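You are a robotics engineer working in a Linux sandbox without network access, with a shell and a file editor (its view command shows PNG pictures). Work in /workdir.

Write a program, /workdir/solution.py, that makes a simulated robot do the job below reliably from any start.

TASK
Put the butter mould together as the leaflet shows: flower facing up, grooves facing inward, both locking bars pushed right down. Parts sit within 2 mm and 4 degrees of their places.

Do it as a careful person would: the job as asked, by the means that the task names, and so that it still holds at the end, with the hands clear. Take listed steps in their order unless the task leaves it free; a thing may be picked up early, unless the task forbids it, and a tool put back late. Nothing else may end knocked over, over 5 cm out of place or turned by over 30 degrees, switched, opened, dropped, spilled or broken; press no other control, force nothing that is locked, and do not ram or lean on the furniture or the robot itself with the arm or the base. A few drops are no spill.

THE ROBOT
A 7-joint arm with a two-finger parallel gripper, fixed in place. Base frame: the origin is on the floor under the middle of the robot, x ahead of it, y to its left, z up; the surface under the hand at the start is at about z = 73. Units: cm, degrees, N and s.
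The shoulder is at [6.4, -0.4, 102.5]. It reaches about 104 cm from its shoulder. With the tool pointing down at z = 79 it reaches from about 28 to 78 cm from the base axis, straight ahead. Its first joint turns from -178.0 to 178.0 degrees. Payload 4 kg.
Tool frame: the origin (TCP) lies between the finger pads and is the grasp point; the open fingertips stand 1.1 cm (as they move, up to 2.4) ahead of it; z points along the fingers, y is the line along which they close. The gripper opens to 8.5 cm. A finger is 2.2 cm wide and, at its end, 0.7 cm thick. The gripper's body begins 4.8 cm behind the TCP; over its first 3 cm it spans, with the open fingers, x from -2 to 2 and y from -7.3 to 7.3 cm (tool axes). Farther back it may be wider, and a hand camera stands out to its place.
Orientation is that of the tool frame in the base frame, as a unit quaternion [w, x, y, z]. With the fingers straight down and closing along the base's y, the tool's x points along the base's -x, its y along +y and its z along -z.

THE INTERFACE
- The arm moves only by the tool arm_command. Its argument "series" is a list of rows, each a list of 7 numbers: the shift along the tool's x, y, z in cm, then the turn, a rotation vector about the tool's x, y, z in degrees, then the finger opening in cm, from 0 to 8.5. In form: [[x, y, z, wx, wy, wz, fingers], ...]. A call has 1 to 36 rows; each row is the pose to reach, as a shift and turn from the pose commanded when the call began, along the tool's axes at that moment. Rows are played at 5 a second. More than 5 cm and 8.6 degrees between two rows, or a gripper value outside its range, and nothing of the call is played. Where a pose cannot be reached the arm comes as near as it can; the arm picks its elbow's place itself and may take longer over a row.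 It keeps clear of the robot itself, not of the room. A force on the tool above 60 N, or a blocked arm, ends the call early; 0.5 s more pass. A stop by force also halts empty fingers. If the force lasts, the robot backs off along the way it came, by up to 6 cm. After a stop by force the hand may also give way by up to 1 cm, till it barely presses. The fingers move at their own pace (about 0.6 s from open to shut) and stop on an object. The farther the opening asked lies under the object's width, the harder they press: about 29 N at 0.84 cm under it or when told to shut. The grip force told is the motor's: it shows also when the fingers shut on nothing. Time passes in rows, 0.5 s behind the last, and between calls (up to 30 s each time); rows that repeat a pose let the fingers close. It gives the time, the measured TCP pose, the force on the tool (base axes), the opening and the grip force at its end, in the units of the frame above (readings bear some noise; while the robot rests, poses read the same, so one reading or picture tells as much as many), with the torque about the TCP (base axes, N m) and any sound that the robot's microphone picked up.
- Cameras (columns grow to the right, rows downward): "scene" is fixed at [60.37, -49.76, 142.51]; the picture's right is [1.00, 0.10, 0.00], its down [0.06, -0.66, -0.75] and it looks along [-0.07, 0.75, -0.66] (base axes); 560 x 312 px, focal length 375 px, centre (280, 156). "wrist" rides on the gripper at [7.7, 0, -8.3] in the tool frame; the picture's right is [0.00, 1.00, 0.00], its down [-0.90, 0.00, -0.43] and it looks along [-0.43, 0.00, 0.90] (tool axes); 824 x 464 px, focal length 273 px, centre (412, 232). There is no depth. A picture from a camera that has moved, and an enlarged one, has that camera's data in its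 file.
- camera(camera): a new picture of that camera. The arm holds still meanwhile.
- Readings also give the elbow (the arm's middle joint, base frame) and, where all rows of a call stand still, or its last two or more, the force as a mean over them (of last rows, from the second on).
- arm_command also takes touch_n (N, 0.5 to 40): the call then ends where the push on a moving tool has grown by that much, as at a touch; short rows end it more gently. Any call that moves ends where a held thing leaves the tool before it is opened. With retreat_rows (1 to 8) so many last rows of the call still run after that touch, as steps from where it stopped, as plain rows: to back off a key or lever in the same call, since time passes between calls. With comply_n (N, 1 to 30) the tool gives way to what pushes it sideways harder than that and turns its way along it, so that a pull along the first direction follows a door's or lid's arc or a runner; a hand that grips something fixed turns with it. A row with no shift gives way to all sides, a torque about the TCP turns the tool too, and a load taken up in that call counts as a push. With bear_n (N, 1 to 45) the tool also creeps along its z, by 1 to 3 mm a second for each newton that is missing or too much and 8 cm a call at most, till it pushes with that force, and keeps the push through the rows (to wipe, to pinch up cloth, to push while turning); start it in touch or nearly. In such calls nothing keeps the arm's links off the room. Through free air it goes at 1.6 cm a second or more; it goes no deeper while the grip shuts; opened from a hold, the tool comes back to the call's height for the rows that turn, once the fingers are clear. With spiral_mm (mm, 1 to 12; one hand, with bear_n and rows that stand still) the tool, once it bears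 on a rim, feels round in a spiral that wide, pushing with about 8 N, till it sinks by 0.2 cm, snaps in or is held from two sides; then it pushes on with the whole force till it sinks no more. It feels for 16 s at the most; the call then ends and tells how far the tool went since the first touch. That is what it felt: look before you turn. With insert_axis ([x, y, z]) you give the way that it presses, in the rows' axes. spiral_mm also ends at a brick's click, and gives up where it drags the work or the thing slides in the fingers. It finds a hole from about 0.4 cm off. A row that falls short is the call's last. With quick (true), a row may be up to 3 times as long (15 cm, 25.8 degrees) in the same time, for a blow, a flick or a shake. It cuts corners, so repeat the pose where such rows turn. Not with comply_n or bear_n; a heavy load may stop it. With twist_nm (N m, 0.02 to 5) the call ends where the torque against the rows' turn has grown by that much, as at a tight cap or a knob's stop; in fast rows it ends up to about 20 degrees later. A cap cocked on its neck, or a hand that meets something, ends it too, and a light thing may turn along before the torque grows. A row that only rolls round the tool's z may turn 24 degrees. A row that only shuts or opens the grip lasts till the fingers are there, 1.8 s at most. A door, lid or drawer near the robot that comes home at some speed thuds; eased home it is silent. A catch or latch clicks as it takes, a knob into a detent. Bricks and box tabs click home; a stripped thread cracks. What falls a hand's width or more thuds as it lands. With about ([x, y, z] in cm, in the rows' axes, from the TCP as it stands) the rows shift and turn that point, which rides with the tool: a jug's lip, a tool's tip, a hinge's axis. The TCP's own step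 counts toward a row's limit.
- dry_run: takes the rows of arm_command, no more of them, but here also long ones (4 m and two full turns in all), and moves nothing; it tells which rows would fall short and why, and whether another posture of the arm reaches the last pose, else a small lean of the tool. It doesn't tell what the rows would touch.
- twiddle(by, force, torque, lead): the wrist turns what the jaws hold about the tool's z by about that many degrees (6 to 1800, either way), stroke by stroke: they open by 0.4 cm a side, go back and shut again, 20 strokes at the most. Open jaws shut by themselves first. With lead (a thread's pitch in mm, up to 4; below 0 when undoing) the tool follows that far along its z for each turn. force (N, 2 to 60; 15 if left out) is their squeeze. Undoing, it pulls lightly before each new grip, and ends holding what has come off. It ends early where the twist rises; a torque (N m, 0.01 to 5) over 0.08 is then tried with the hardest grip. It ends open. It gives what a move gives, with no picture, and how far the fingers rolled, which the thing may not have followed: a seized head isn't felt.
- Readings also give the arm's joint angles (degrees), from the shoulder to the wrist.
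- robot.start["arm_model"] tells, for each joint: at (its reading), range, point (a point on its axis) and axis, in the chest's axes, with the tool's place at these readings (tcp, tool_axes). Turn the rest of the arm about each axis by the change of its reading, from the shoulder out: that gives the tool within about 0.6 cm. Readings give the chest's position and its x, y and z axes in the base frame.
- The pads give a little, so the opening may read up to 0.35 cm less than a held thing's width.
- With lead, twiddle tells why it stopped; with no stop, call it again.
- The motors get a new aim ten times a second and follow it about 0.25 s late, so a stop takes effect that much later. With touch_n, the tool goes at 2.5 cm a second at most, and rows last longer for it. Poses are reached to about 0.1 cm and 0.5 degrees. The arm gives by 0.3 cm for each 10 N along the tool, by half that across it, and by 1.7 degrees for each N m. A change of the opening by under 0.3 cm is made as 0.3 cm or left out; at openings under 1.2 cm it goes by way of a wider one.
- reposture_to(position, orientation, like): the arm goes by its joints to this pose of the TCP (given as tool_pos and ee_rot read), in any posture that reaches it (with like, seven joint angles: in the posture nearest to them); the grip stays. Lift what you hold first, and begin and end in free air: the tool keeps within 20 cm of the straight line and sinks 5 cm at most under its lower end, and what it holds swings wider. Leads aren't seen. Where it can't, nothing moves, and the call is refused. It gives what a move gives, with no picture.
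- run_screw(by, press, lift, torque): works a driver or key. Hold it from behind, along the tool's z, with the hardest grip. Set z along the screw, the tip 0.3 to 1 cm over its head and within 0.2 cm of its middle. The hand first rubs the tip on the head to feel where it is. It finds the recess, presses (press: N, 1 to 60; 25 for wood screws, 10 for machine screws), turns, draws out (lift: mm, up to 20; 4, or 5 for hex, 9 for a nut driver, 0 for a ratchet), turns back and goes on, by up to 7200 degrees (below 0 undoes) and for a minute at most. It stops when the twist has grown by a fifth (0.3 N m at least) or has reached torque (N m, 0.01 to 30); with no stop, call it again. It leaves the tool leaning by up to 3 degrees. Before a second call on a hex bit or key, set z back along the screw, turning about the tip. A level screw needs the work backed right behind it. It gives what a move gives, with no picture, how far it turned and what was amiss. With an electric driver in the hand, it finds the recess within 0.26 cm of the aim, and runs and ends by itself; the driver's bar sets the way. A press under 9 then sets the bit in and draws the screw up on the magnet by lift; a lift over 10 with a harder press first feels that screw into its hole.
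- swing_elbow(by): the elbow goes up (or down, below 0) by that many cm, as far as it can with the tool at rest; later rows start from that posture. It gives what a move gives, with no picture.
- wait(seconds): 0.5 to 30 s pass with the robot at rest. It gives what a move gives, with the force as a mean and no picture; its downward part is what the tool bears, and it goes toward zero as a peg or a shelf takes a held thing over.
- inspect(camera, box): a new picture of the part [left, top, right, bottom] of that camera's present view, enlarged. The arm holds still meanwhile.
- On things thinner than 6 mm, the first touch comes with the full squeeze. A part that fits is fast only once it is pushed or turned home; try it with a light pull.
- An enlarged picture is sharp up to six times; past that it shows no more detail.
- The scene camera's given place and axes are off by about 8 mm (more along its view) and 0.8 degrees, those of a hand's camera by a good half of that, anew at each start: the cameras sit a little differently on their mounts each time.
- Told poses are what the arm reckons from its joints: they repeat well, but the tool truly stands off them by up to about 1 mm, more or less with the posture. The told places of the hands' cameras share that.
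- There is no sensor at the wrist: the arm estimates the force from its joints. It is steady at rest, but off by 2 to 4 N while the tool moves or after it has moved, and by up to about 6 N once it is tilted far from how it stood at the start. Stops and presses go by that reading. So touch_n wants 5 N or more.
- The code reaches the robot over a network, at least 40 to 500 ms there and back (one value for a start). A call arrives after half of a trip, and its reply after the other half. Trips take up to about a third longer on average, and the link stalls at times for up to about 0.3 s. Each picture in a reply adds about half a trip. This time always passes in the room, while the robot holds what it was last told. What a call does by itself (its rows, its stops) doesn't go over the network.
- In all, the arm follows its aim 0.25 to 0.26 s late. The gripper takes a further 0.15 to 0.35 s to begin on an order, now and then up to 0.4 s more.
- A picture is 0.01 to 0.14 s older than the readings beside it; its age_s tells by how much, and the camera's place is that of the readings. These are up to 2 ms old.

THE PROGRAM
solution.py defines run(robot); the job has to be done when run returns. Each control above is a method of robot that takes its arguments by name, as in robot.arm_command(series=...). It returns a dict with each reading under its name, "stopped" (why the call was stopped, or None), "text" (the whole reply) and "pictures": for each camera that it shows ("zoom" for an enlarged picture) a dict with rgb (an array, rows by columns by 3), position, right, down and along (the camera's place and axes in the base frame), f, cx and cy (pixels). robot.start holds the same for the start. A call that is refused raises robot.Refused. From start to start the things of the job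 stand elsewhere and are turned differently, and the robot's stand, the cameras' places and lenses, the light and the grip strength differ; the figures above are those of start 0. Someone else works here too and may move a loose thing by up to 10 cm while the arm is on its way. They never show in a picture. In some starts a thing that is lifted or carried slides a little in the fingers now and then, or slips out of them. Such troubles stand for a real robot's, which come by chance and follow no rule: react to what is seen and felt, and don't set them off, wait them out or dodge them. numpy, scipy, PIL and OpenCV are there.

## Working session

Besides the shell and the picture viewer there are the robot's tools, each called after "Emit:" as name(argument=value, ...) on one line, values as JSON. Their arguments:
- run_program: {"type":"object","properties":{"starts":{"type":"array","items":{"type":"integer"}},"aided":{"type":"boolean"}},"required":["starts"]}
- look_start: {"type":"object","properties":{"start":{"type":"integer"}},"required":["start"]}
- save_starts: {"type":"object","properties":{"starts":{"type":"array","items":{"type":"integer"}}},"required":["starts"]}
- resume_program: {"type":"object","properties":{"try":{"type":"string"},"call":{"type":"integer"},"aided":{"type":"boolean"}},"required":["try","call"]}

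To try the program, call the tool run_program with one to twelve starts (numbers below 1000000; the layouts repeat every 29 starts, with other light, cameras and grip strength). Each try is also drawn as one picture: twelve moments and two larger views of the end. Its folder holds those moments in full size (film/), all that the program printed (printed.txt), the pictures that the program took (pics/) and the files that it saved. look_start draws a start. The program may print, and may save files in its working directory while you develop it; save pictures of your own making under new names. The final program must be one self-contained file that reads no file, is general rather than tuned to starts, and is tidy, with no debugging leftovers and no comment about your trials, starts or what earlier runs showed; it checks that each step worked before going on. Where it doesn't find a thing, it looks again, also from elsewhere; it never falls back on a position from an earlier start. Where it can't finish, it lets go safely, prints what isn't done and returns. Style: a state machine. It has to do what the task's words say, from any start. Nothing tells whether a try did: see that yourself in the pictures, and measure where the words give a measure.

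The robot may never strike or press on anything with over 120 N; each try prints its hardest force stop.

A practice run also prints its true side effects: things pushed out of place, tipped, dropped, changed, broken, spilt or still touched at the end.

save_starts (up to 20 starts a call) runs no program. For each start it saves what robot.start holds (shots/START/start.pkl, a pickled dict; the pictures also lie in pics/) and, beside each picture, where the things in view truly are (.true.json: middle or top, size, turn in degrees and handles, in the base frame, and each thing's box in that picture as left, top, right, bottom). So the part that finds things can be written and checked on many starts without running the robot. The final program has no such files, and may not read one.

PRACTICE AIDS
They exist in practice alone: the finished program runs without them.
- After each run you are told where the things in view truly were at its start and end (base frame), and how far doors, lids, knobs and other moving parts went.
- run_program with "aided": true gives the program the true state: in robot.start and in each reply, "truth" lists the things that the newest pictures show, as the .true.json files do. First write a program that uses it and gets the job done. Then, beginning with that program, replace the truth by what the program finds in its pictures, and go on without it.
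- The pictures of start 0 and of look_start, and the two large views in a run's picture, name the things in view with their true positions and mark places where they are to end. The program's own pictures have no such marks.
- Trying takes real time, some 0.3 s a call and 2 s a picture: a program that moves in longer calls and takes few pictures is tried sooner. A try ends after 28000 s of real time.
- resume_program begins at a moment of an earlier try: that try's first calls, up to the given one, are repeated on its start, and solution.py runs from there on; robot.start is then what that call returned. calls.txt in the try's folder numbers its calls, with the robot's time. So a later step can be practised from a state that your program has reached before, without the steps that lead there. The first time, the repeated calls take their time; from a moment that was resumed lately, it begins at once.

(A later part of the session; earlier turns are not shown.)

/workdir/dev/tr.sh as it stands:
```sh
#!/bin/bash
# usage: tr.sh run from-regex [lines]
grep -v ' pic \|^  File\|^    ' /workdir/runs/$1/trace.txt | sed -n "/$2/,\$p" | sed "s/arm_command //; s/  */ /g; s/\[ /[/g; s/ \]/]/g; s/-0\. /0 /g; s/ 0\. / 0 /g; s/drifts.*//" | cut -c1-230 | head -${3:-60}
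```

```bash
cd /workdir; dev/tr.sh 020_start43 'fit long' 150
```

```text
 fit long board lean 0 0 w 1.4 open 3.4 goal [0. -3.5 1.2 0 0. 0.] rolls -32 -88
APPROACH long board
 #33 n=16 [-19.5 8.73 -3.16 -0.33 -0.29 -75.17 3.4] -> [34.02, 53.29, 85.38] F [-1.0, -0.3, -1.1] gap 3.36 t 75.9 
 seen [-0.02 -0.01 0 0.77 0.07 0.08]
GRASP long board
 #35 n=8 [0. 0.11 5.02 0.68 0.01 -0.08 3.4] {'touch_n': 10} -> [34.03, 53.16, 80.36] F [-0.7, -0.5, 1.4] gap 3.36 t 79.6 
 #36 n=6 [0. 0 0. 0 0. 0 0.2] -> [34.03, 53.16, 80.38] F [-0.8, -0.8, 1.5] gap 1.41 t 81.9 
 #37 n=7 [-0.01 -0.04 -3. 0 0 0 0.2] -> [34.03, 53.22, 83.34] F [-0.6, -0.4, -3.5] gap 1.41 t 84.0 
CARRY long board
 #38 n=15 [10.01 17.36 -1.88 -0.72 0.71 75.19 0.2] -> [51.44, 43.19, 84.93] F [-2.1, 0.4, -1.4] gap 1.41 t 87.7 
ALIGN long board
 held change [0.03 -0.07 0 -0.07 -0.12 -0.03] sup [0.98, 0.99] 
 #41 n=8 [0.06 -0.02 2.59 0.1 -0.19 -0.02 0.2] {'touch_n': 12} -> [51.5, 43.15, 82.33] F [-0.8, -0.4, 0.4] gap 1.41 t 91.6 
 held change [0.02 0 0.02 -0.04 -0.05 -0.05] sup [0.98, 0.99] 
 off seat [0.06 0.01 1.6 -0.05 -0.13 0.16]
LOWER long board
 #44 n=10 [-0.04 0 1.72 0 0 0. 0.2] {'touch_n': 6} -> [51.49, 43.23, 80.77] F [-0.1, -1.0, 3.3] gap 1.41 t 96.0 
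 off seat [-0.01 0.06 0.04 -0.05 -0.13 0.01]
RELEASE long board
 #45 n=6 [0. 0 0. 0 0. 0 2.2] -> [51.43, 43.15, 80.63] F [0.0, -0.4, 1.1] gap 2.21 t 98.0 
 #46 n=10 [-0.01 0 -6.11 0 0 0. 2.2] -> [51.5, 43.16, 86.73] F [-0.4, -0.4, -2.9] gap 2.21 t 100.7 
CHECK long board
 sits long board [-0.01 0.03 0 0.08 0.12 0.08] sup 0.98
CHOOSE long board
 fit long board lean 0 0 w 1.4 open 3.4 goal [0 3.5 1.2 0 0 180.] rolls -37 -89
APPROACH long board
 #49 n=15 [-25.29 3.64 1.46 0.1 -0.08 -74.98 3.4] -> [31.0, 58.49, 85.29] F [-0.3, 0.4, 0.4] gap 3.39 t 105.3 
 seen [0.02 0.1 0.01 0.33 -0.26 -0.12]
GRASP long board
 #51 n=8 [0. 0.08 4.97 -0.4 -0.25 0.02 3.4] {'touch_n': 10} -> [31.04, 58.47, 80.37] F [-0.7, -0.8, 0.4] gap 3.39 t 109.0 
 #52 n=6 [0. 0 0. 0 0. 0 0.2] -> [31.05, 58.48, 80.39] F [-0.8, -0.8, 0.7] gap 1.41 t 111.5 
 #53 n=7 [-0.01 0.01 -3. 0 0. 0 0.2] -> [31.04, 58.41, 83.4] F [-1.0, 0.1, -1.8] gap 1.41 t 113.5 
CARRY long board
 #54 n=15 [16.91 21.6 -1.61 0.27 0.25 74.9 0.2] -> [56.48, 48.14, 84.92] F [-1.9, 1.0, -1.7] gap 1.41 t 117.2 
ALIGN long board
 held change [-0.03 0 0.03 -0.12 0.11 -0.04] sup [0.95, 0.98] 
 #57 n=8 [0.04 0.03 2.61 0.02 -0.13 0.08 0.2] {'touch_n': 12} -> [56.47, 48.12, 82.32] F [-1.0, 0.9, -0.9] gap 1.41 t 121.4 
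 held change [0 -0.01 -0.02 -0.07 0.05 0.02] sup [0.98, 1.0] 
 off seat [-0.01 0.01 1.55 0.13 0.13 0.18]
LOWER long board
 #60 n=10 [-0.04 -0.04 1.68 0 0 0 0.2] {'touch_n': 6} -> [56.51, 48.14, 80.79] F [-0.9, -0.5, 3.9] gap 1.41 t 125.8 
 off seat [-0.01 -0.03 0.02 0.18 0.02 0.18]
RELEASE long board
 #61 n=6 [0. 0 0. 0 0. 0 2.2] -> [56.48, 48.18, 80.66] F [0.2, 0.4, 1.2] gap 2.21 t 128.1 
 #62 n=10 [0 0 -6.05 0 0. 0 2.2] -> [56.49, 48.23, 86.69] F [-0.9, 0.5, -1.8] gap 2.21 t 130.8 
CHECK long board
 sits long board [0. -0.03 0.01 -0.04 -0.02 0.07] sup 0.99
CHOOSE long board
 fit end board lean 0 0 w 1.0 open 3.0 goal [-5.45 0.01 2.2 0 0 90.19] rolls 20 -3
APPROACH end board
 #65 n=17 [21.53 12.42 2.4 0.05 0.36 -88.06 3.] -> [62.89, 24.12, 84.26] F [-0.8, -0.4, -0.1] gap 3.01 t 136.5 
 seen [0 -0.07 -0.03 0.4 0.01 -0.82]
GRASP end board
 #67 n=7 [0.01 0.11 4.98 0.3 -0.13 0.71 3.] {'touch_n': 10} -> [63.03, 24.05, 79.29] F [-1.3, 0.4, 1.2] gap 3.01 t 139.9 
 #68 n=6 [0. 0 0. 0 0. 0 0.] -> [63.04, 24.07, 79.26] F [-1.7, 0.5, 0.9] gap 0.99 t 142.2 
 #69 n=7 [0. -0.01 -3. 0 0 0 0.] -> [63.0, 24.03, 82.31] F [0.7, 0.9, -1.8] gap 0.99 t 144.3 
CARRY end board
 #70 n=15 [7.56 -27.54 -7.63 -0.23 -0.07 -3.01 0.] -> [50.06, 49.51, 90.06] F [-0.1, -0.1, 1.4] gap 0.99 t 148.0 
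ALIGN end board
 held change [0.07 -0.07 0.13 -0.1 -0.33 -0.23] sup [0.94, 0.99] 
 #73 n=8 [0. 0.06 2.68 0.09 -0.28 -0.2 0.] {'touch_n': 12} -> [50.17, 49.48, 87.3] F [-0.7, -0.9, 1.2] gap 0.99 t 152.1 
 held change [-0.02 0 0.01 -0.1 0.36 -0.13] sup [0.92, 0.97] 
 #76 n=5 [0. 0.03 0.05 0.07 0.38 -0.11 0.] -> [50.14, 49.47, 87.29] F [-0.4, -0.3, -0.1] gap 0.99 t 155.1 
 off seat [0.05 0.02 6.76 -0.05 -0.12 -0.02]
LOWER end board
 #77 n=31 [-0.05 0.02 6.89 0 0 0 0.] {'touch_n': 6} -> [50.09, 49.45, 81.24] F [-0.9, 0.0, 0.4] gap 0.99 t 161.6 stopped in row 29: the force on the tool changed by as much 
 #78 n=6 [0 0 0.81 0 0. 0 0.] {'touch_n': 12} -> [50.11, 49.48, 81.24] F [-0.6, 0.3, 0.1] gap 0.99 t 163.4 stopped in row 5: the force on the tool changed by as much a 
 #79 n=1 [0. 0 0. 0 0. 0 0.] {'bear_n': 10, 'spiral_mm': 2.5} -> [50.23, 49.46, 81.24] F [-5.6, 3.1, 2.3] gap 0.99 t 180.6 
 #80 n=15 [-0.09 -0.14 -6.18 -0.61 0.28 0.09 0.] -> [50.53, 49.12, 87.32] F [-1.1, -0.5, -2.1] gap 0.99 t 184.3 
 off seat [0.06 -0.52 6.79 -0.22 0.07 0.34]
ALIGN end board
 held change [0.01 0.02 -0.59 0.18 0.67 0.03] sup [0.96, 0.96] 
 #83 n=5 [-0.12 -0.33 -0.67 0.14 0.77 -1.2 0.] {'touch_n': 12} -> [50.17, 49.23, 87.95] F [-0.7, -0.2, 0.0] gap 0.99 t 187.4 
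 held change [-0.01 -0.01 -0.05 0.01 -0.01 0.08] sup [0.99, 0.99] 
 #86 n=5 [0.03 0.32 -0.02 -0.02 -0.08 0.08 0.] -> [50.4, 49.02, 87.98] F [-0.4, -0.1, 1.2] gap 0.99 t 190.7 
 #87 n=5 [0.03 0 -0.01 0.13 -0.04 0.01 0.] -> [50.44, 49.07, 88.04] F [0.0, -0.9, 0.3] gap 0.99 t 192.3 
 #88 n=5 [0.01 0.01 0.01 0.13 -0.04 0.01 0.] -> [50.48, 49.07, 88.01] F [-0.3, 0.0, 0.0] gap 0.99 t 194.0 
 #89 n=5 [0 -0.01 0 -0.07 0.08 -0.04 0.] -> [50.47, 49.06, 88.0] F [-0.8, -0.5, 0.1] gap 0.99 t 195.7 
 off seat [0.03 -0.02 6.79 -0.12 -0.19 -0.1]
LOWER end board
 #90 n=31 [-0.12 -0.02 6.9 0 0 0 0.] {'touch_n': 6} -> [50.45, 49.04, 86.54] F [-1.1, -1.1, 1.1] gap 0.99 t 198.3 stopped in row 10: the force on the tool changed by as much 
 #91 n=24 [-0.08 0 5.43 0 0. 0 0.] {'touch_n': 12} -> [50.52, 49.12, 86.44] F [-1.3, -0.2, 1.0] gap 0.99 t 200.3 stopped in row 6: the force on the tool changed by as much a 
 #92 n=1 [0. 0 0. 0 0. 0 0.] {'bear_n': 10, 'spiral_mm': 2.5} -> [50.35, 49.02, 82.8] F [-1.8, 1.5, 0.6] gap 0.99 t 215.1 stopped in row 1: it sank and bears again, or is held from t 
 #93 n=13 [0.17 0.26 -5.3 2.5 0.07 -1.06 0.] -> [50.47, 49.03, 88.07] F [-1.0, 1.1, -2.1] gap 0.99 t 218.3 
 off seat [0.01 -0.03 6.86 -0.02 -0.23 -0.25]
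ALIGN end board
 held change [-0.04 0 0.02 -0.13 0.27 -0.14] sup [0.97, 0.99] 
 #96 n=5 [0.02 0.16 0.11 0.05 0.21 0.64 0.] -> [50.62, 48.99, 87.96] F [-1.3, -0.1, -0.3] gap 0.99 t 221.5 
 off seat [0.05 -0.02 6.78 -0.14 0.16 0.15]
LOWER end board
 #97 n=31 [-0.13 -0.01 6.89 0 0 0 0.] {'touch_n': 6} -> [50.59, 49.1, 87.41] F [-0.5, -0.8, 1.1] gap 0.99 t 223.5 stopped in row 6: the force on the tool changed by as much a 
 #98 n=1 [0. 0 0. 0 0. 0 0.] {'bear_n': 10, 'spiral_mm': 2.5} -> [50.49, 48.94, 85.75] F [-0.7, 0.4, 0.0] gap 0.99 t 231.5 stopped in row 1: it sank and bears again, or is held from t 
 #99 n=7 [0.14 0.07 -2.33 0.9 -0.06 -0.88 0.] -> [50.53, 49.02, 88.12] F [-0.5, 0.2, -1.2] gap 0.99 t 233.6 
 off seat [0.01 0.06 6.94 -0.14 0.16 0.15]
ALIGN end board
 held change [0.02 0 0. -0.07 -0.31 -0.14] sup [1.0, 0.97] 
 #102 n=4 [-0.01 0.17 0.08 0.2 -0.26 1.36 0.] {'touch_n': 12} -> [50.68, 48.86, 88.0] F [-0.9, 0.5, -0.1] gap 0.99 t 236.6 
 held change [0. 0 0.02 0.05 0.32 0.13] sup [1.0, 0.95] 
 #105 n=5 [-0.05 -0.02 0.05 -0.17 0.27 -0.1 0.] -> [50.67, 48.87, 87.96] F [-1.3, 0.4, -1.1] gap 0.99 t 239.7 
 #106 n=5 [-0.01 0 0 -0.11 -0.09 -0.07 0.] -> [50.64, 48.79, 87.9] F [-1.0, 0.5, -0.7] gap 0.99 t 241.4 
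 off seat [-0.02 -0.06 6.74 -0.03 -0.08 0.08]
LOWER end board
 #107 n=31 [-0.12 -0.02 6.87 0 0 0 0.] {'touch_n': 6} -> [50.61, 48.85, 86.34] F [-0.6, 0.5, 0.9] gap 0.99 t 244.2 stopped in row 10: the force on the tool changed by as much 
 #108 n=24 [-0.1 0 5.27 0 0 0 0.] {'touch_n': 12} -> [50.68, 48.97, 86.25] F [-0.3, 1.0, 0.3] gap 0.99 t 246.2 stopped in row 6: the force on the tool changed by as much a 
 #109 n=1 [0. 0 0. 0 0. 0 0.] {'bear_n': 10, 'spiral_mm': 2.5} -> [50.41, 49.16, 85.23] F [0.8, 0.3, 6.7] gap 0.99 t 263.4 
 #110 n=8 [0.02 0.41 -2.83 0.69 -0.76 0.05 0.] -> [50.52, 48.79, 87.42] F [-0.4, 0.8, -0.9] gap 0.99 t 265.7 
 off seat [-0.2 0.13 6.26 0.94 0.77 -0.89]
ALIGN end board
 held change [0.15 -0.03 0.05 -0.12 -2.1 0.41] sup [0.87, 0.96] 
 #113 n=4 [0.17 -0.03 -0.46 -0.73 -1.35 -0.53 0.] {'touch_n': 12} -> [50.61, 48.97, 87.88] F [-1.1, -0.6, -0.2] gap 0.99 t 268.6 
 held change [0.02 -0.01 0.02 0.01 -0.03 0.21] sup [0.96, 0.89] 
 #116 n=4 [0.04 -0.15 0 -0.06 0.04 2.29 0.] {'touch_n': 12} -> [50.48, 49.08, 87.93] F [-0.6, 0.2, -0.2] gap 0.99 t 271.5 
 held change [-0.03 -0.01 -0.03 -0.01 0.3 0.07] sup [0.99, 0.89] 
 #119 n=5 [0.03 -0.05 -0.02 0.14 0.33 -0.02 0.] -> [50.48, 49.12, 87.96] F [-1.3, 0.2, -0.2] gap 0.99 t 274.7 
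 off seat [-0.02 0.04 6.86 -0.02 0.05 -0.02]
LOWER end board
 #120 n=31 [0.11 0.05 6.92 0 0 0 0.] {'touch_n': 6} -> [50.61, 49.22, 87.4] F [-0.9, -0.3, 0.4] gap 0.99 t 276.7 stopped in row 6: the force on the tool changed by as much a 
 #121 n=1 [0. 0 0. 0 0. 0 0.] {'bear_n': 10, 'spiral_mm': 2.5} -> [50.57, 49.06, 82.81] F [-2.1, 0.3, 1.0] gap 0.99 t 284.1 stopped in row 1: it sank and bears again, or is held from t 
 #122 n=13 [0.07 0.18 -5.19 2.99 -1.27 1.1 0.] -> [50.58, 49.1, 87.98] F [-0.9, -1.1, -1.4] gap 0.99 t 287.3 
!the end board does not go down
RECOVER end board
 #123 n=7 [-0.04 -0.01 -3. 0 0 0 0.] -> [50.56, 49.08, 90.98] F [-0.4, 0.0, -2.4] gap 0.99 t 289.4 
CARRY end board
 #124 n=16 [1.27 25.75 8.79 0.96 0.16 72.62 0.] -> [68.72, 30.85, 82.03] F [-0.5, 0.9, 0.5] gap 0.99 t 293.7 
ALIGN end board
 held change [-0.07 0 -0.1 0.11 0.01 0.07] sup [0.99, 0.93] 
 #127 n=7 [0.22 0.28 2.36 -0.17 -0.03 0.14 0.] {'touch_n': 12} -> [68.77, 30.56, 79.7] F [-0.3, -0.6, 0.4] gap 0.99 t 297.2 
 held change [0.05 0.01 0.09 0 0.02 -0.06] sup [1.0, 0.95] 
 #130 n=5 [-0.09 -0.23 0.18 0.16 0 -0.03 0.] -> [68.82, 30.81, 79.52] F [0.2, -0.4, 0.2] gap 0.99 t 300.1 
 #131 n=5 [-0.01 0.01 0 -0.12 -0.1 -0.09 0.] -> [68.76, 30.77, 79.55] F [0.9, 0.0, -0.1] gap 0.99 t 301.8 
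 off seat [-0.02 -0.04 0.64 -0.01 0.03 0.14]
LOWER end board
 #132 n=7 [0.02 -0.01 0.87 0 0 0 0.] {'touch_n': 6} -> [68.87, 30.82, 78.95] F [0.1, 0.1, 1.6] gap 0.99 t 304.0 stopped in row 7: the force on the tool changed by as much a 
 off seat [0.05 0.05 0.04 -0.01 0.03 0.14]
RELEASE end board
 #133 n=6 [0. 0 0. 0 0. 0 1.8] -> [68.87, 30.82, 78.95] F [0.0, 0.0, 1.3] gap 1.76 t 306.1 
 #134 n=10 [-0.09 0 -5.64 0 0 0 1.8] -> [68.85, 30.82, 84.64] F [-0.8, 0.3, -1.6] gap 1.76 t 308.7 
SEARCH end board
 #135 n=19 [-12.42 2.35 -20.52 -8.3 26.32 -71.34 8.5] -> [57.14, 34.78, 105.29] F [0.8, -0.1, 0.2] gap 8.51 t 313.2 
 #137 n=11 [-9.91 8.65 2.02 17.81 13.96 27.67 8.5] -> [56.43, 21.53, 103.79] F [-0.4, 0.5, 0.9] gap 8.51 t 316.4 
 #139 n=9 [11.64 4.57 3.84 5.58 -23.01 11.42 8.5] -> [69.33, 21.38, 106.07] F [-0.7, -1.3, 0.3] gap 8.51 t 319.4 
 #141 n=9 [-2.06 -9.93 3.42 -18.53 -0.23 -19.11 8.5] -> [65.42, 31.33, 105.53] F [-1.7, -1.1, 0.0] gap 8.51 t 322.2 
 found end board [68.86 30.84 75.75] yaw -30 up [0. 0 1.] sup 0.98
 found end board [67.08 19.66 76.71] yaw -138 up [-0.01 0.01 1.] sup 0.98
 cpu 6.5
CHOOSE end board
 fit end board lean 1 0 w 1.0 open 3.0 goal [6.14 0 2.2 0 0 -92.5] rolls 24 4
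APPROACH end board
 #143 n=13 [-7.5 9.42 21.08 4.81 -7.77 -12.15 3.] -> [67.05, 19.67, 84.27] F [-0.5, 0.1, 0.9] gap 3.01 t 333.5 
 seen [0.05 0.06 -0.02 -0.41 0.07 -0.51]
```

View /workdir/runs/020_start43/film.png

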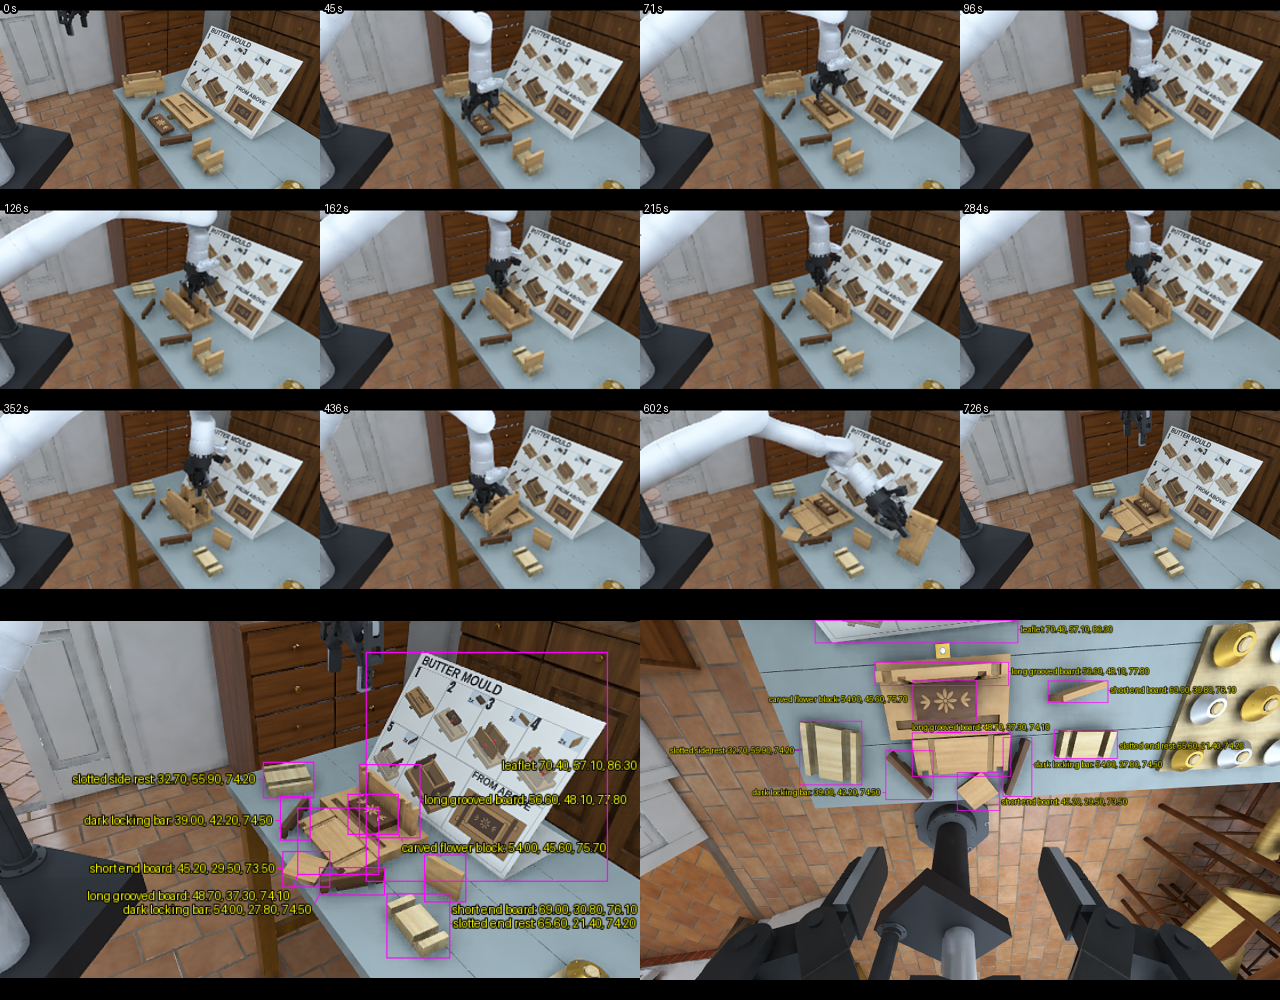

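```bash
cd /workdir; dev/tr.sh 020_start43 '#143' 190 | grep -v 'n=.* 8.5\] ->' | cut -c1-200; grep -A14 '^#79 \|^#78 ' runs/020_start43/texts.txt | cut -c1-400
```

```text
 #143 n=13 [-7.5 9.42 21.08 4.81 -7.77 -12.15 3.] -> [67.05, 19.67, 84.27] F [-0.5, 0.1, 0.9] gap 3.01 t 333.5 
 seen [0.05 0.06 -0.02 -0.41 0.07 -0.51]
GRASP end board
 #145 n=8 [-0.09 0.1 5.03 0.4 0.08 0.64 3.] {'touch_n': 10} -> [67.1, 19.55, 79.19] F [0.2, -0.1, 0.6] gap 3.01 t 337.0 
 #146 n=6 [0. 0 0. 0 0. 0 0.] -> [67.1, 19.55, 79.2] F [-0.2, 0.1, 0.7] gap 0.99 t 339.2 
 #147 n=7 [0.03 -0.01 -3. 0 0 0 0.] -> [67.13, 19.52, 82.22] F [0.4, 0.4, -2.4] gap 0.99 t 341.3 
CARRY end board
 #148 n=13 [7.65 -22.25 -7.73 -0.12 -0.38 -1.52 0.] -> [58.22, 41.33, 90.12] F [0.0, 0.1, -1.6] gap 0.99 t 344.6 
ALIGN end board
 held change [0. 0.02 0.18 -0.25 -0.71 -0.24] sup [1.0, 0.99] 
 #151 n=8 [-0.09 0.14 2.75 -0.18 0.78 -1.24 0.] {'touch_n': 12} -> [58.22, 41.26, 87.46] F [-0.2, 1.7, 3.5] gap 0.99 t 348.4 
 held change [-0.02 -0.02 -0.02 -0.17 0.52 -0.1] sup [0.92, 0.98] 
 #154 n=5 [0.03 0.02 -0.02 -0.21 -0.57 -0.31 0.] -> [58.32, 41.15, 87.31] F [0.3, 0.5, 0.3] gap 0.99 t 351.6 
 #155 n=5 [0. 0 -0.02 -0.01 0.12 -0.05 0.] -> [58.31, 41.17, 87.35] F [0.2, 1.1, -0.6] gap 0.99 t 353.3 
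 off seat [0.01 -0.02 6.79 -0.08 -0.14 -0.14]
LOWER end board
 #156 n=31 [-0.03 -0.03 6.89 0 0 0 0.] {'touch_n': 6} -> [58.36, 41.22, 86.39] F [0.6, -0.3, 0.9] gap 0.99 t 355.5 stopped in row 8: the force on the tool changed by as much a 
 #157 n=26 [-0.03 -0.04 5.93 0 0 0 0.] {'touch_n': 12} -> [58.38, 41.24, 86.21] F [0.8, -1.4, 1.4] gap 0.99 t 357.5 stopped in row 7: the force on the tool changed by as much a 
 #158 n=1 [0. 0 0. 0 0. 0 0.] {'bear_n': 10, 'spiral_mm': 2.5} -> [58.28, 41.22, 85.27] F [-1.9, -1.1, -4.8] gap 0.99 t 369.3 stopped in row 1: it sank and bears again, or is held from t 
 #159 n=7 [0.02 0.13 -2.19 0.74 -0.34 0.54 0.] -> [58.4, 41.16, 87.6] F [-1.1, 0.7, -0.9] gap 0.99 t 371.4 
 off seat [-0.06 0.02 7.04 -0.29 -0.06 0.01]
ALIGN end board
 held change [0.09 0.01 0.05 0.02 -0.13 0.14] sup [0.88, 0.93] 
 #162 n=5 [-0.03 0.06 0.29 -0.31 0.43 0.26 0.] -> [58.39, 41.09, 87.28] F [0.3, 1.5, 0.0] gap 0.99 t 374.4 
 #163 n=5 [0.01 0.01 -0.01 0.02 -0.07 -0.08 0.] -> [58.39, 41.08, 87.32] F [-0.2, 1.4, -0.7] gap 0.99 t 376.1 
 #164 n=5 [0.02 0.01 0.01 0.02 -0.07 -0.14 0.] -> [58.42, 41.06, 87.26] F [0.6, 0.4, 0.1] gap 0.99 t 377.8 
 off seat [-0.01 0.03 6.75 0.01 0.06 0.11]
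LOWER end board
 #165 n=31 [-0.09 -0.06 6.88 0 0 0 0.] {'touch_n': 6} -> [58.5, 41.13, 86.35] F [0.4, 0.3, 0.3] gap 0.99 t 380.1 stopped in row 8: the force on the tool changed by as much a 
 #166 n=26 [-0.08 -0.05 5.94 0 0 0 0.] {'touch_n': 12} -> [58.52, 41.13, 85.95] F [-0.1, 0.4, 1.1] gap 0.99 t 382.2 stopped in row 7: the force on the tool changed by as much a 
 #167 n=1 [0. 0 0. 0 0. 0 0.] {'bear_n': 10, 'spiral_mm': 2.5} -> [58.61, 40.9, 84.18] F [-0.8, -0.1, 0.6] gap 0.99 t 388.4 stopped in row 1: it sank and bears again, or is held from t 
 #168 n=9 [-0.03 -0.22 -3.23 0.36 1.22 0.22 0.] -> [58.49, 41.14, 87.44] F [0.9, -0.5, -4.0] gap 0.99 t 390.9 
 off seat [-0.13 0 6.93 -0.16 0.25 0.26]
ALIGN end board
 held change [-0.01 -0.03 -0.05 -0.05 -1.08 -0.32] sup [0.92, 0.84] 
 #171 n=4 [-0.07 0.14 0.04 0.06 0.97 -1.12 0.] {'touch_n': 12} -> [58.51, 40.94, 87.35] F [-0.4, 0.6, -2.3] gap 0.99 t 393.8 
 held change [0.02 0 0. 0 -0.42 0.05] sup [0.98, 0.85] 
 #174 n=4 [-0.05 0.12 -0.02 0.04 0.5 -1.96 0.] {'touch_n': 12} -> [58.55, 40.83, 87.39] F [-0.1, 0.2, -2.4] gap 0.99 t 396.6 
 held change [-0.04 0.01 0 0.04 0.34 0.01] sup [0.9, 0.91] 
 #177 n=4 [0.05 0.23 0.03 -0.03 -0.58 -1.2 0.] {'touch_n': 12} -> [58.72, 40.72, 87.39] F [-1.2, 0.2, -2.6] gap 0.99 t 399.5 
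 held change [0.01 0.03 -0.01 0.04 -0.12 0.24] sup [0.91, 0.92] 
 off seat [0.09 -0.01 6.8 0.07 -0.05 0.19]
LOWER end board
 #180 n=31 [-0.13 -0.05 6.88 0 0 0 0.] {'touch_n': 6} -> [58.88, 40.8, 86.63] F [-1.2, -0.4, -1.3] gap 0.99 t 402.9 stopped in row 6: the force on the tool changed by as much a 
 #181 n=1 [0. 0 0. 0 0. 0 0.] {'bear_n': 10, 'spiral_mm': 2.5} -> [58.69, 40.78, 85.75] F [0.2, -1.0, 0.8] gap 0.99 t 411.6 stopped in row 1: it sank and bears again, or is held from t 
 #182 n=6 [0.18 0.11 -1.73 1.06 -1.87 -1.74 0.] -> [58.75, 40.82, 87.43] F [0.0, -0.2, -4.3] gap 0.99 t 413.5 
 off seat [-0.01 -0.04 6.84 0.22 0 0.45]
ALIGN end board
 held change [-0.03 0 0.01 0.05 0.28 0.07] sup [0.81, 0.95] 
 #185 n=4 [0.01 -0.01 0.13 0.23 -0.16 1.6 0.] {'touch_n': 12} -> [58.79, 40.77, 87.33] F [-0.2, 0.2, -2.6] gap 0.99 t 416.4 
 held change [0.02 -0.02 0.01 -0.07 -0.07 -0.07] sup [0.85, 0.96] 
 #188 n=4 [-0.16 0.16 -0.02 -0.09 0.15 3.24 0.] {'touch_n': 12} -> [58.77, 40.58, 87.37] F [0.3, 0.0, -2.0] gap 0.99 t 419.2 
 held change [-0.02 0.01 -0.01 0.18 0.03 -0.27] sup [0.74, 0.88] 
 #191 n=4 [0.05 -0.04 -0.01 0.04 -0.2 1.47 0.] {'touch_n': 12} -> [58.8, 40.68, 87.34] F [0.0, -0.9, -2.1] gap 0.99 t 422.1 
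 held change [0.53 -0.04 -0.03 0.18 0.61 -0.53] sup [0.56, 0.82] 
 #194 n=5 [0.64 -0.01 0.03 0.09 -0.54 1.44 0.] {'touch_n': 12} -> [59.27, 41.06, 87.34] F [-0.3, -1.1, -1.8] gap 0.99 t 425.9 
 held change [-0.09 -0.05 -0.08 -0.14 -0.37 0.19] sup [0.38, 0.78] 
 #197 n=4 [-0.03 0.21 -0.09 -0.1 0.25 3.44 0.] {'touch_n': 12} -> [59.42, 40.92, 87.45] F [-0.2, -1.5, -1.8] gap 0.99 t 429.7 
!the end board does not come to rest over its goal
RECOVER end board
 #198 n=7 [0.07 0 -3. 0 0 0 0.] -> [59.38, 40.86, 90.41] F [-1.2, -0.4, -3.2] gap 0.99 t 431.8 
CARRY end board
 #199 n=16 [-13.08 -2.06 8.53 -1.69 -0.03 66.32 0.] -> [47.94, 34.97, 82.32] F [-2.7, -0.6, 10.8] gap 0.99 t 436.2 
ALIGN end board
!the end board is not seen in the fingers
RECOVER end board
 #202 n=21 [-0.33 0.24 9.45 0 0 0 0.] {'touch_n': 6} -> [47.91, 34.93, 82.17] F [-0.9, -0.4, 1.3] gap 0.99 t 439.5 stopped in row 3: the force on the tool changed by as much a 
RELEASE end board
 #203 n=6 [0. 0 0. 0 0. 0 1.8] -> [48.03, 34.97, 82.17] F [-0.5, 0.3, 0.2] gap 1.76 t 441.8 
 #204 n=10 [0.22 0 -6.19 0 0 0 1.8] -> [47.83, 34.82, 88.35] F [0.7, -0.1, -1.4] gap 1.76 t 444.4 
SEARCH end board
 found locking bar [38.92 42.25 74.29] yaw 83 up [0 0.02 1.] sup 0.99
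 found long board [48.49 37.89 74.71] yaw -45 up [0 0.95 -0.31] sup 0.87
 found end board [47.93 34.69 77.76] yaw 158 up [-0.12 0.01 0.99] sup 0.91
 cpu 22.4
CHOOSE end board
DRAG 
 #213 n=13 [0.33 -1.27 25.61 0.83 0.57 -18.9 0.] -> [48.51, 37.87, 80.94] F [0.5, 0.5, 0.3] gap 0.0 t 487.8 
 #214 n=5 [0. -0.01 1.61 0.04 0.02 0 0.] {'touch_n': 8} -> [48.54, 37.88, 79.32] F [0.1, 0.3, 0.9] gap 0.0 t 489.5 
 #215 n=12 [0. 0 2.5 0 0 0 0.] {'touch_n': 6} -> [48.59, 37.91, 77.32] F [-1.1, -0.4, 2.4] gap 0.0 t 492.3 stopped in row 11: the force on the tool changed by as much 
 #216 n=4 [0.17 0.98 0 0 0 0 0.] {'bear_n': 8} -> [49.41, 37.73, 77.31] F [-5.9, 0.0, 7.3] gap 0.0 t 493.8 
 #217 n=7 [0.01 -0.01 -3.64 0 0 0 0.] -> [49.55, 37.58, 80.57] F [-1.0, -0.3, -1.6] gap 0.0 t 495.8 
SEARCH 
 found long board [48.58 37.27 74.04] yaw -45 up [0. 0.99 -0.11] sup 0.98
 found long board [60.48 34.42 76.74] yaw 83 up [0.04 1. -0.07] sup 0.98
 found end board [45. 29.53 73.43] yaw -9 up [-0.01 1. 0.03] sup 0.99
 cpu 23.2
CHOOSE 
 shift long board lean 48 45 w 7.2 open 8.5 goal [36.48 9.93 8.96 119.29 15.59 -119.31] rolls -107 52
APPROACH long board
 #227 swing_elbow n=1 [0 0 0 0 0 0 0] {'by': 4.370586240647057} -> [60.47, 30.32, 82.98] F [1.4, -1.8, -0.1] gap 8.51 t 542.3 [16.7, 53.3, 15.1, 87.4, -75.1, 61.6, -55.1] 
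 seen [0.06 0.11 -0.02 0.6 0.17 0.14]
GRASP long board
 #229 n=8 [3.8 0 3.6 -0.49 -0.23 0.15 8.5] {'touch_n': 10} -> [60.11, 30.4, 77.72] F [-0.4, -1.8, 1.1] gap 8.51 t 545.7 
 #230 n=6 [0. 0 0. 0 0. 0 6.] -> [60.12, 30.4, 77.75] F [-0.4, -2.1, 1.4] gap 7.2 t 548.0 
 #231 n=7 [-2.21 0.25 -2.02 0 0. 0 6.] -> [60.05, 30.38, 80.7] F [1.2, -2.0, -1.8] gap 7.2 t 550.1 
CARRY long board
 #232 n=32 [-7.58 -22.33 -6.91 -2.46 29.55 -164.91 6.] -> [82.99, 27.76, 89.06] F [0.2, -1.2, -1.2] gap 7.2 t 557.4 
ALIGN long board
 held change [0.62 0.04 -0.02 0.08 0.24 0.41] sup [1.0, 0.98] 
 #235 n=7 [-1.38 0.1 1.45 0.33 0.53 0.29 6.] {'touch_n': 12} -> [83.12, 27.73, 87.09] F [-0.8, 0.3, -1.0] gap 7.2 t 562.5 
 held change [0. 0 0 -0.03 0.01 0.03] sup [1.0, 0.99] 
 off seat [-0.58 -0.01 0.03 -0.03 0.04 -0.03]
LOWER long board
 #238 n=7 [-0.6 0.03 0.56 0 0 0 6.] {'touch_n': 6} -> [83.16, 27.78, 86.58] F [0.0, -0.9, 1.0] gap 7.2 t 565.9 stopped in row 5: the force on the tool changed by as much a 
 off seat [-0.08 -0.08 0.01 0.02 0.14 -0.22]
RELEASE long board
 #239 n=6 [0. 0 0. 0 0. 0 8.] -> [83.16, 27.73, 86.59] F [-0.6, -0.8, 0.6] gap 8.03 t 568.1 
 #240 n=15 [6.98 0 -6.85 0 0 0 8.] -> [83.23, 27.74, 96.37] F [-0.7, -1.2, 0.5] gap 8.03 t 571.8 
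SEARCH long board
CHOOSE long board
 fit long board lean 58 32 w 1.4 open 3.4 goal [0 3.5 1.2 0 0 180.] rolls -70 -74
APPROACH long board
 #249 n=18 [2.72 -0.97 10.87 -30.11 32.48 45.45 3.4] -> [80.54, 30.54, 95.13] F [-0.6, 1.6, -1.3] gap 3.36 t 590.6 
 #250 swing_elbow n=1 [0 0 0 0 0 0 0] {'by': 10.11227635990933} -> [80.56, 30.48, 95.15] F [0.0, 0.7, -0.8] gap 3.36 t 593.8 [46.3, 64.6, 19.9, 43.5, 43.2, 58.7, -89.9] 
 seen [-0.04 0.05 -0.12 0.14 -0.16 0.12]
GRASP long board
 #252 n=14 [-10.05 0 6.36 0.03 -0.06 -0.12 3.4] {'touch_n': 10} -> [80.67, 30.51, 83.25] F [0.7, 0.6, -0.6] gap 3.36 t 599.9 
 #253 n=6 [0. 0 0. 0 0. 0 0.2] -> [80.66, 30.52, 83.23] F [1.0, 0.6, 0.3] gap 1.41 t 602.1 
 #254 n=7 [2.54 0 -1.59 0 0 0 0.2] -> [80.61, 30.46, 86.21] F [1.0, 0.8, -3.8] gap 1.41 t 604.2 
CARRY long board
 #255 n=19 [-15.99 -2.37 -24.01 -3.34 -89.3 16.13 0.2] -> [56.88, 47.1, 85.33] F [-0.7, -0.5, -2.2] gap 1.41 t 608.7 
ALIGN long board
 held change [0.08 -0.06 0.03 -0.14 0.17 -0.03] sup [0.89, 0.98] 
 #258 n=8 [1.57 -0.4 1.88 -0.15 -0.56 -0.09 0.2] {'touch_n': 12} -> [57.48, 47.13, 82.93] F [-1.0, -1.5, -1.7] gap 1.41 t 613.1 
 held change [-0.03 0 0.02 -0.01 0.07 0.03] sup [0.91, 0.98] 
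 #261 n=5 [-0.03 -0.01 -0.01 -0.07 0.02 -0.02 0.2] -> [57.38, 47.09, 82.89] F [-0.6, -0.9, -1.8] gap 1.41 t 616.7 
 off seat [-0.05 0.06 1.55 -0.16 0.17 0.]
LOWER long board
 #262 n=10 [0.87 -0.01 1.44 0 0 0. 0.2] {'touch_n': 6} -> [57.42, 47.16, 81.34] F [-1.1, -1.2, 1.4] gap 1.41 t 619.3 
 off seat [-0.03 -0.01 0 -0.19 0.16 0.1]
RELEASE long board
 #263 n=6 [0. 0 0. 0 0. 0 2.2] -> [57.44, 47.15, 81.25] F [-1.6, -0.9, 0.4] gap 2.21 t 621.4 
 #264 n=10 [-3.22 0.48 -4.86 0 0 0. 2.2] -> [57.0, 46.88, 87.13] F [-1.0, -1.3, -2.9] gap 2.21 t 624.0 
CHECK long board
 sits long board [0.03 -0.06 -0.02 -0.17 -0.09 0.1] sup 0.99
CHOOSE long board
DRAG 
!there is no way to take the long board
RECOVER 
 #267 n=8 [-5. 1.93 -6.93 0 0 0. 2.2] -> [55.27, 45.83, 95.57] F [0.6, 0.5, -0.9] gap 2.21 t 632.0 
SEARCH 
CHOOSE 
DRAG 
!there is no way to take the long board
RECOVER 
SEARCH 
CHOOSE 
DRAG 
!there is no way to take the long board
RECOVER 
SEARCH 
CHOOSE 
DRAG 
!there is no way to take the long board
RECOVER 
SEARCH 
CHOOSE 
DRAG 
!there is no way to take the long board
RECOVER 
#78 clock: 163.4
tool_pos: [50.11, 49.48, 81.24]
ee_rot: [-0.002, 0.922, 0.387, 0.002]
contact_force: [-0.6, 0.3, 0.1]
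wrist_torque: [-0.04, -0.05, 0.07]
finger_gap: 0.99
grasp_force: 35.0
joint angles: [48.8, 60.5, 1.7, 49.9, -1.7, 69.3, -1.8]
elbow: [30.61, 27.2, 123.21]
joints allow a turn about the tool's z of: [190.0, -200.0]
chest position: [0.0, -0.0, 102.49]
chest axes: [[1.0, 0.0, 0.0], [0.0, 1.0, 0.0], [0.0, 0.0, 1.0]]
stopped in row 5: the force on the tool changed by as much as was asked; the commanded pose now lies on the row's line, as far along as the tool got
#79 clock: 180.6
tool_pos: [50.23, 49.46, 81.24]
ee_rot: [-0.006, 0.922, 0.388, -0.003]
contact_force: [-5.6, 3.1, 2.3]
mean force: [-1.46, 1.24, 6.85]
wrist_torque: [-0.05, -0.1, -0.15]
finger_gap: 0.99
grasp_force: 36.1
joint angles: [48.0, 61.0, 0.8, 48.8, -1.6, 70.3, -1.3]
elbow: [30.98, 27.01, 122.9]
joints allow a turn about the tool's z of: [190.0, -190.0]
the tool went since the first touch: [0.09, 0.0, 0.01]
chest position: [-0.01, 0.01, 102.49]
chest axes: [[1.0, 0.0, 0.0001], [0.0, 1.0, -0.0001], [-0.0001, 0.0001, 1.0]]
#80 clock: 184.3
```

```bash
cd /workdir; dev/tr.sh 020_start29 'ALIGN flower' 16; dev/tr.sh 020_start44 'fit end' 60 | cut -c1-170; cat dev/lib.py dev/t_held.py
```

```text
ALIGN flower block
 held change [-0.04 0.05 0.09 0.06 0.05 -0.06] sup [0.9, 0.99] 
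 #24 n=8 [0.05 -0.1 2.67 0.19 -0.13 0.04 4.3] {'touch_n': 12} -> [57.62, 27.94, 78.46] F [1.8, -0.7, -2.4] gap 5.48 t 63.5 
 held change [-0.04 0.03 0.07 0.08 0.16 0.31] sup [0.98, 1.0] 
 #27 n=5 [-0.05 -0.03 0.11 0.04 -0.1 0.28 4.3] -> [57.59, 28.0, 78.37] F [1.3, -0.7, -1.4] gap 5.48 t 66.1 
 off seat [0.04 -0.02 1.17 0.01 -0.09 -0.05]
LOWER flower block
 #28 n=8 [0.02 0.01 1.29 0 0 0 4.3] {'touch_n': 6} -> [57.62, 27.96, 77.64] F [0.0, -2.4, 0.3] gap 5.48 t 67.9 stopped in row 6: the force on the tool changed by as much a 
 #29 n=1 [0. 0 0. 0 0. 0 4.3] {'bear_n': 10, 'spiral_mm': 2.5} -> [57.61, 27.94, 77.22] F [3.4, 2.2, 2.3] gap 5.48 t 85.5 
 off seat [-0.04 0 0.02 -0.25 0.55 1.29]
RELEASE flower block
 #30 n=6 [0. 0 0. 0 0. 0 6.3] -> [57.61, 27.95, 77.22] F [0.2, 1.1, -2.3] gap 6.36 t 88.1 
 #31 n=9 [0.03 0 -5.07 0 0 0 6.3] -> [57.37, 27.75, 81.89] F [-0.4, -0.7, -2.0] gap 6.36 t 90.5 
CHECK flower block
 sits flower block [0.02 -0.02 -0.02 -0.32 -0.24 0.41] sup 0.95
CHOOSE flower block
 fit end board lean 0 0 w 1.0 open 3.0 goal [-5.47 0.03 2.2 0 0 90.2] rolls 57 2
APPROACH end board
 #85 n=22 [15.48 7.12 2.36 -0.73 -0.02 -123.87 3.] -> [58.88, 21.54, 84.54] F [-0.1, -0.8, 1.0] gap 3.04 t 187.6 
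 seen [-0.05 0.03 0.08 -0.37 0.11 -0.35]
GRASP end board
 #87 n=7 [-0.02 -0.07 4.94 -0.3 -0.09 0.33 3.] {'touch_n': 10} -> [58.8, 21.55, 79.54] F [0.7, 2.4, 2.9] gap 3.04 t 191.0 
 #88 n=6 [0. 0 0. 0 0. 0 0.] -> [58.81, 21.55, 79.56] F [0.7, 2.6, 3.2] gap 1.0 t 193.4 
 #89 n=7 [-0.01 0.03 -3. 0 0. 0 0.] -> [58.82, 21.58, 82.55] F [-0.1, 0.8, -0.1] gap 1.0 t 195.4 
CARRY end board
 #90 n=14 [14.57 -15.25 -7.95 0.57 0.1 33.39 0.] -> [46.66, 38.92, 90.29] F [0.5, 1.3, 0.0] gap 1.0 t 199.0 
ALIGN end board
 held change [0.05 0.03 -0.61 -0.12 -0.01 0.13] sup [0.99, 0.97] 
 #93 n=7 [-0.05 -0.01 1.94 0.18 -0.02 0.2 0.] {'touch_n': 12} -> [46.63, 38.87, 88.43] F [-0.1, 2.5, 0.1] gap 1.0 t 202.3 
 held change [0.01 0 0.02 -0.03 0.01 -0.02] sup [1.0, 0.97] 
 #96 n=5 [0.01 -0.01 0 0.04 -0.04 0 0.] -> [46.63, 38.91, 88.43] F [-0.2, 0.3, 1.0] gap 1.0 t 205.4 
 #97 n=5 [-0.01 0.01 0.03 0.1 -0.08 0.04 0.] -> [46.65, 38.87, 88.33] F [0.3, -0.5, 1.2] gap 1.0 t 207.0 
 #98 n=5 [0. -0.01 -0.01 -0.06 -0.05 -0.11 0.] -> [46.61, 38.92, 88.36] F [0.5, -0.4, 0.2] gap 1.0 t 208.6 
 #99 n=5 [0 0.02 0 0.09 0.06 0.1 0.] -> [46.65, 38.89, 88.41] F [-0.6, 0.2, -0.3] gap 1.0 t 210.2 
 off seat [0.02 0.02 6.85 0.15 -0.13 -0.12]
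LOWER end board
 #100 n=31 [-0.01 0.04 6.92 0 0 0. 0.] {'touch_n': 6} -> [46.65, 38.88, 81.58] F [1.7, 1.4, 4.0] gap 1.0 t 217.0 
 off seat [0.02 0 0.02 0.15 -0.13 -0.12]
RELEASE end board
 #101 n=6 [0. 0 0. 0 0. 0 1.8] -> [46.64, 38.86, 81.44] F [0.6, 0.0, 1.3] gap 1.8 t 219.2 
 #102 n=10 [0 0 -5.51 0 0 0. 1.8] -> [46.62, 38.87, 86.96] F [0.1, 1.1, 1.7] gap 1.8 t 222.0 
CHECK end board
 sits end board [-0.02 0.01 0.05 -0.28 0.41 0.] sup 1.0
CHOOSE end board
 fit end board lean 1 0 w 1.0 open 3.0 goal [5.42 0 2.2 0 0 89.88] rolls 60 12
APPROACH end board
 #105 n=14 [-0.25 25.83 2.3 -1.05 0.12 -34.08 3.] -> [64.69, 20.4, 84.46] F [-0.2, 0.8, 1.0] gap 3.0 t 226.5 
 seen [0.02 0.1 0.03 0.43 -0.21 -0.43]
GRASP end board
 #107 n=8 [0 -0.04 4.94 0.32 0.19 0.47 3.] {'touch_n': 10} -> [64.73, 20.4, 79.52] F [0.7, 0.9, 1.9] gap 3.0 t 229.9 
 #108 n=6 [0. 0 0. 0 0. 0 0.] -> [64.73, 20.39, 79.53] F [-0.9, 1.0, 0.7] gap 1.0 t 232.3 
 #109 n=7 [0.01 0.02 -3. 0 0 0 0.] -> [64.74, 20.39, 82.55] F [-1.8, -0.1, 0.5] gap 1.0 t 234.3 
CARRY end board
 #110 n=11 [8.54 -12.22 -7.75 0.35 -0.19 33.63 0.] -> [54.39, 31.19, 90.31] F [-0.3, 1.7, 1.1] gap 1.0 t 237.2 
ALIGN end board
 held change [0.11 0.06 -1.87 0.19 -1.71 0.19] sup [0.82, 0.97] 
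 #113 n=5 [0.1 0.01 0.68 -0.05 -1.71 0.17 0.] {'touch_n': 12} -> [54.52, 31.26, 89.53] F [0.2, 0.8, 1.0] gap 1.0 t 240.2 
 held change [0.01 0 -0.01 0.15 -0.08 0.04] sup [0.96, 0.99] 
 #116 n=5 [0.01 -0.01 0.03 -0.23 -0.13 0.03 0.] -> [54.52, 31.27, 89.52] F [-0.4, 1.9, 0.6] gap 1.0 t 243.2 
 #117 n=5 [-0.01 -0.01 -0.02 -0.08 -0.02 -0.09 0.] -> [54.52, 31.27, 89.52] F [-0.3, 1.0, 0.5] gap 1.0 t 244.8 
 #118 n=5 [-0.01 -0.01 -0.02 0.12 -0.03 -0.09 0.] -> [54.43, 31.25, 89.61] F [-0.7, 0.4, -0.3] gap 1.0 t 246.4 
 #119 n=5 [0.02 0.01 0.01 -0.11 -0.08 0.1 0.] -> [54.49, 31.23, 89.51] F [0.9, 0.1, 1.1] gap 1.0 t 248.0 
 #120 n=5 [0.01 -0.01 -0.03 -0.03 0.1 0.06 0.] -> [54.47, 31.28, 89.59] F [-1.0, 0.8, 1.2] gap 1.0 t 249.6 
 off seat [0 -0.02 6.82 -0.37 0.07 0.14]
LOWER end board
 #121 n=31 [0.24 -0.08 6.9 0 0. 0 0.] {'touch_n': 6} -> [54.49, 31.34, 82.8] F [-1.2, -0.6, 3.7] gap 1.0 t 256.4 
 off seat [0.07 -0.01 0.03 -0.41 -0.03 0.14]
RELEASE end board
 #122 n=6 [0. 0 0. 0 0. 0 1.8] -> [54.46, 31.34, 82.7] F [0.3, -0.4, 1.2] gap 1.8 t 258.6 
 #123 n=8 [-0.14 0 -4.28 0 0. 0 1.8] -> [54.46, 31.37, 86.92] F [0.0, -0.4, 0.8] gap 1.8 t 260.9 
CHECK end board
 sits end board [0. 0.01 0.01 0.23 0.35 -0.18] sup 0.98
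CHOOSE end board
 fit locking bar lean 1 0 w 1.2 open 3.2 goal [-7.45 0.01 6.4 0 0 90.05] rolls 25 -1
 cpu 5.7
APPROACH locking bar
import glob,pickle,json,time,sys,os
exec(''.join(open(f).read() for f in sorted(glob.glob('/workdir/src/*.py'))))
np.set_printoptions(suppress=True,precision=2,linewidth=200)
def draw(view,bodies,W=None,tag='',r=14):
    a=np.clip(np.exp(view.image)-20,0,255).astype(np.uint8)[...,::-1].copy()
    cs,_=cv2.findContours((view.clear<.5).astype(np.uint8),cv2.RETR_LIST,cv2.CHAIN_APPROX_NONE);cv2.drawContours(a,cs,-1,(255,0,0),1)
    for b in bodies:
        s=view.shows(apply(b.pose,b.shape.points),bodies)
        for q in view.project(apply(b.pose,rounded_edges(b,view.pose[:3,3])[s]))[0]: cv2.circle(a,tuple((q*16).astype(int).tolist()),r,(0,255,0),-1,cv2.LINE_AA,4)
    W=W or 824
    if W:a=cv2.resize(a,(W,int(W*464/824)),interpolation=cv2.INTER_AREA)
    cv2.putText(a,tag,(3,14),0,.5,(0,255,255),1)
    return a
def sheet(L,cols,fn='/workdir/dev/a.png'):
    L=list(L)
    while len(L)%cols:L.append(L[0]*0)
    cv2.imwrite(fn,np.vstack([np.hstack(L[i:i+cols]) for i in range(0,len(L),cols)]))
_h=open('/workdir/dev/hooks.py').read()
exec(_h[_h.index('def restore'):_h.index('def rel(')])
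class Fake:
    Refused=Exception
    def __init__(s,run): s.start=pickle.load(open(run+'/start.pkl','rb'));s.run=run;s.n=0
    def inspect(s,**k):
        d=pickle.load(open(f'{s.run}/v{s.n:03d}.pkl','rb'));s.n+=1;s.job.arm.gap=d['gap'];s.job.arm.tool=d['tool'];s.job.arm.told_elbow=d['elbow']
        if d['pic']['rgb'].ndim<3: d['pic']['rgb']=cv2.imdecode(d['pic']['rgb'],1)
        return dict(pictures=dict(zoom=d['pic']))
def load(run,n):
    run=sorted(glob.glob(f'/workdir/runs/{run}*'))[0]
    r=Fake(run);j=r.job=Job(r)
    f=glob.glob(f'{run}/v{n:03d}.pkl') if isinstance(n,int) else glob.glob(f'{run}/s{n}*.pkl')
    d=pickle.load(open(f[0],'rb'))
    if 'pic' in d:
        restore(j,d['snap']);r.n=n;j.arm.gap=d['gap'];j.arm.tool=d['tool'];j.truth=d['truth']
    else:
        restore(j,d);j.arm.tool=j.arm.aim;j.arm.gap=j.arm.opening;j.arm.last_joint=j.arm.roll(j.arm.tool)
    s=j.arm.snap
    def snap(*a,**k):
        j.view=s(*a,**k);return j.view
    j.arm.snap=snap
    return j

def tell(b): return f'{b.shape.name} {b.centre} yaw {bearing(b.pose[:3, 0]):.0f} up {b.pose[2, :3]}'
def view_at(j,n):
    j.robot.n=n
    d=pickle.load(open(f'{j.robot.run}/v{n:03d}.pkl','rb')); j.truth=d['truth']
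    wrist=norm(np.array(d['pic']['position'])-d['tool'][:3,3])<15
    return j.arm.snap() if wrist else j.arm.snap_scene()
def calls(run,state):
    return [int(os.path.basename(f)[1:4]) for f in sorted(glob.glob(f'{run}/s*_{state}.pkl'))]
def pics_after(run,n,k):
    return [m for m in sorted(int(os.path.basename(f)[1:4]) for f in glob.glob(f'{run}/v*.pkl')) if m>n][:k]
exec(open('/workdir/dev/lib.py').read())
L=[]
for a in sys.argv[1:]:
    name,m=a.split(':'); m=int(m)
    j=load(name,m); g=j.move.grip
    try: j.measure_held(); r='ok'
    except Trouble: r='NOT SEEN'
    V=j.views; p=j.move.part; t=j.table
    print(a,r,between(V[0].tool@inverse(g),p.pose),[round(edge_support([v],p,t.bodies),2) for v in V],round(edge_support(V,p,t.bodies),2),[as_vector(v.drift) for v in V],p.centre,[x['centre'] for x in j.truth if norm(np.array(x['centre'])-p.centre)<4])
    L+=[draw(v,t.without(t.leaflet)+[p],700) for v in V]
sheet(L,2)
```

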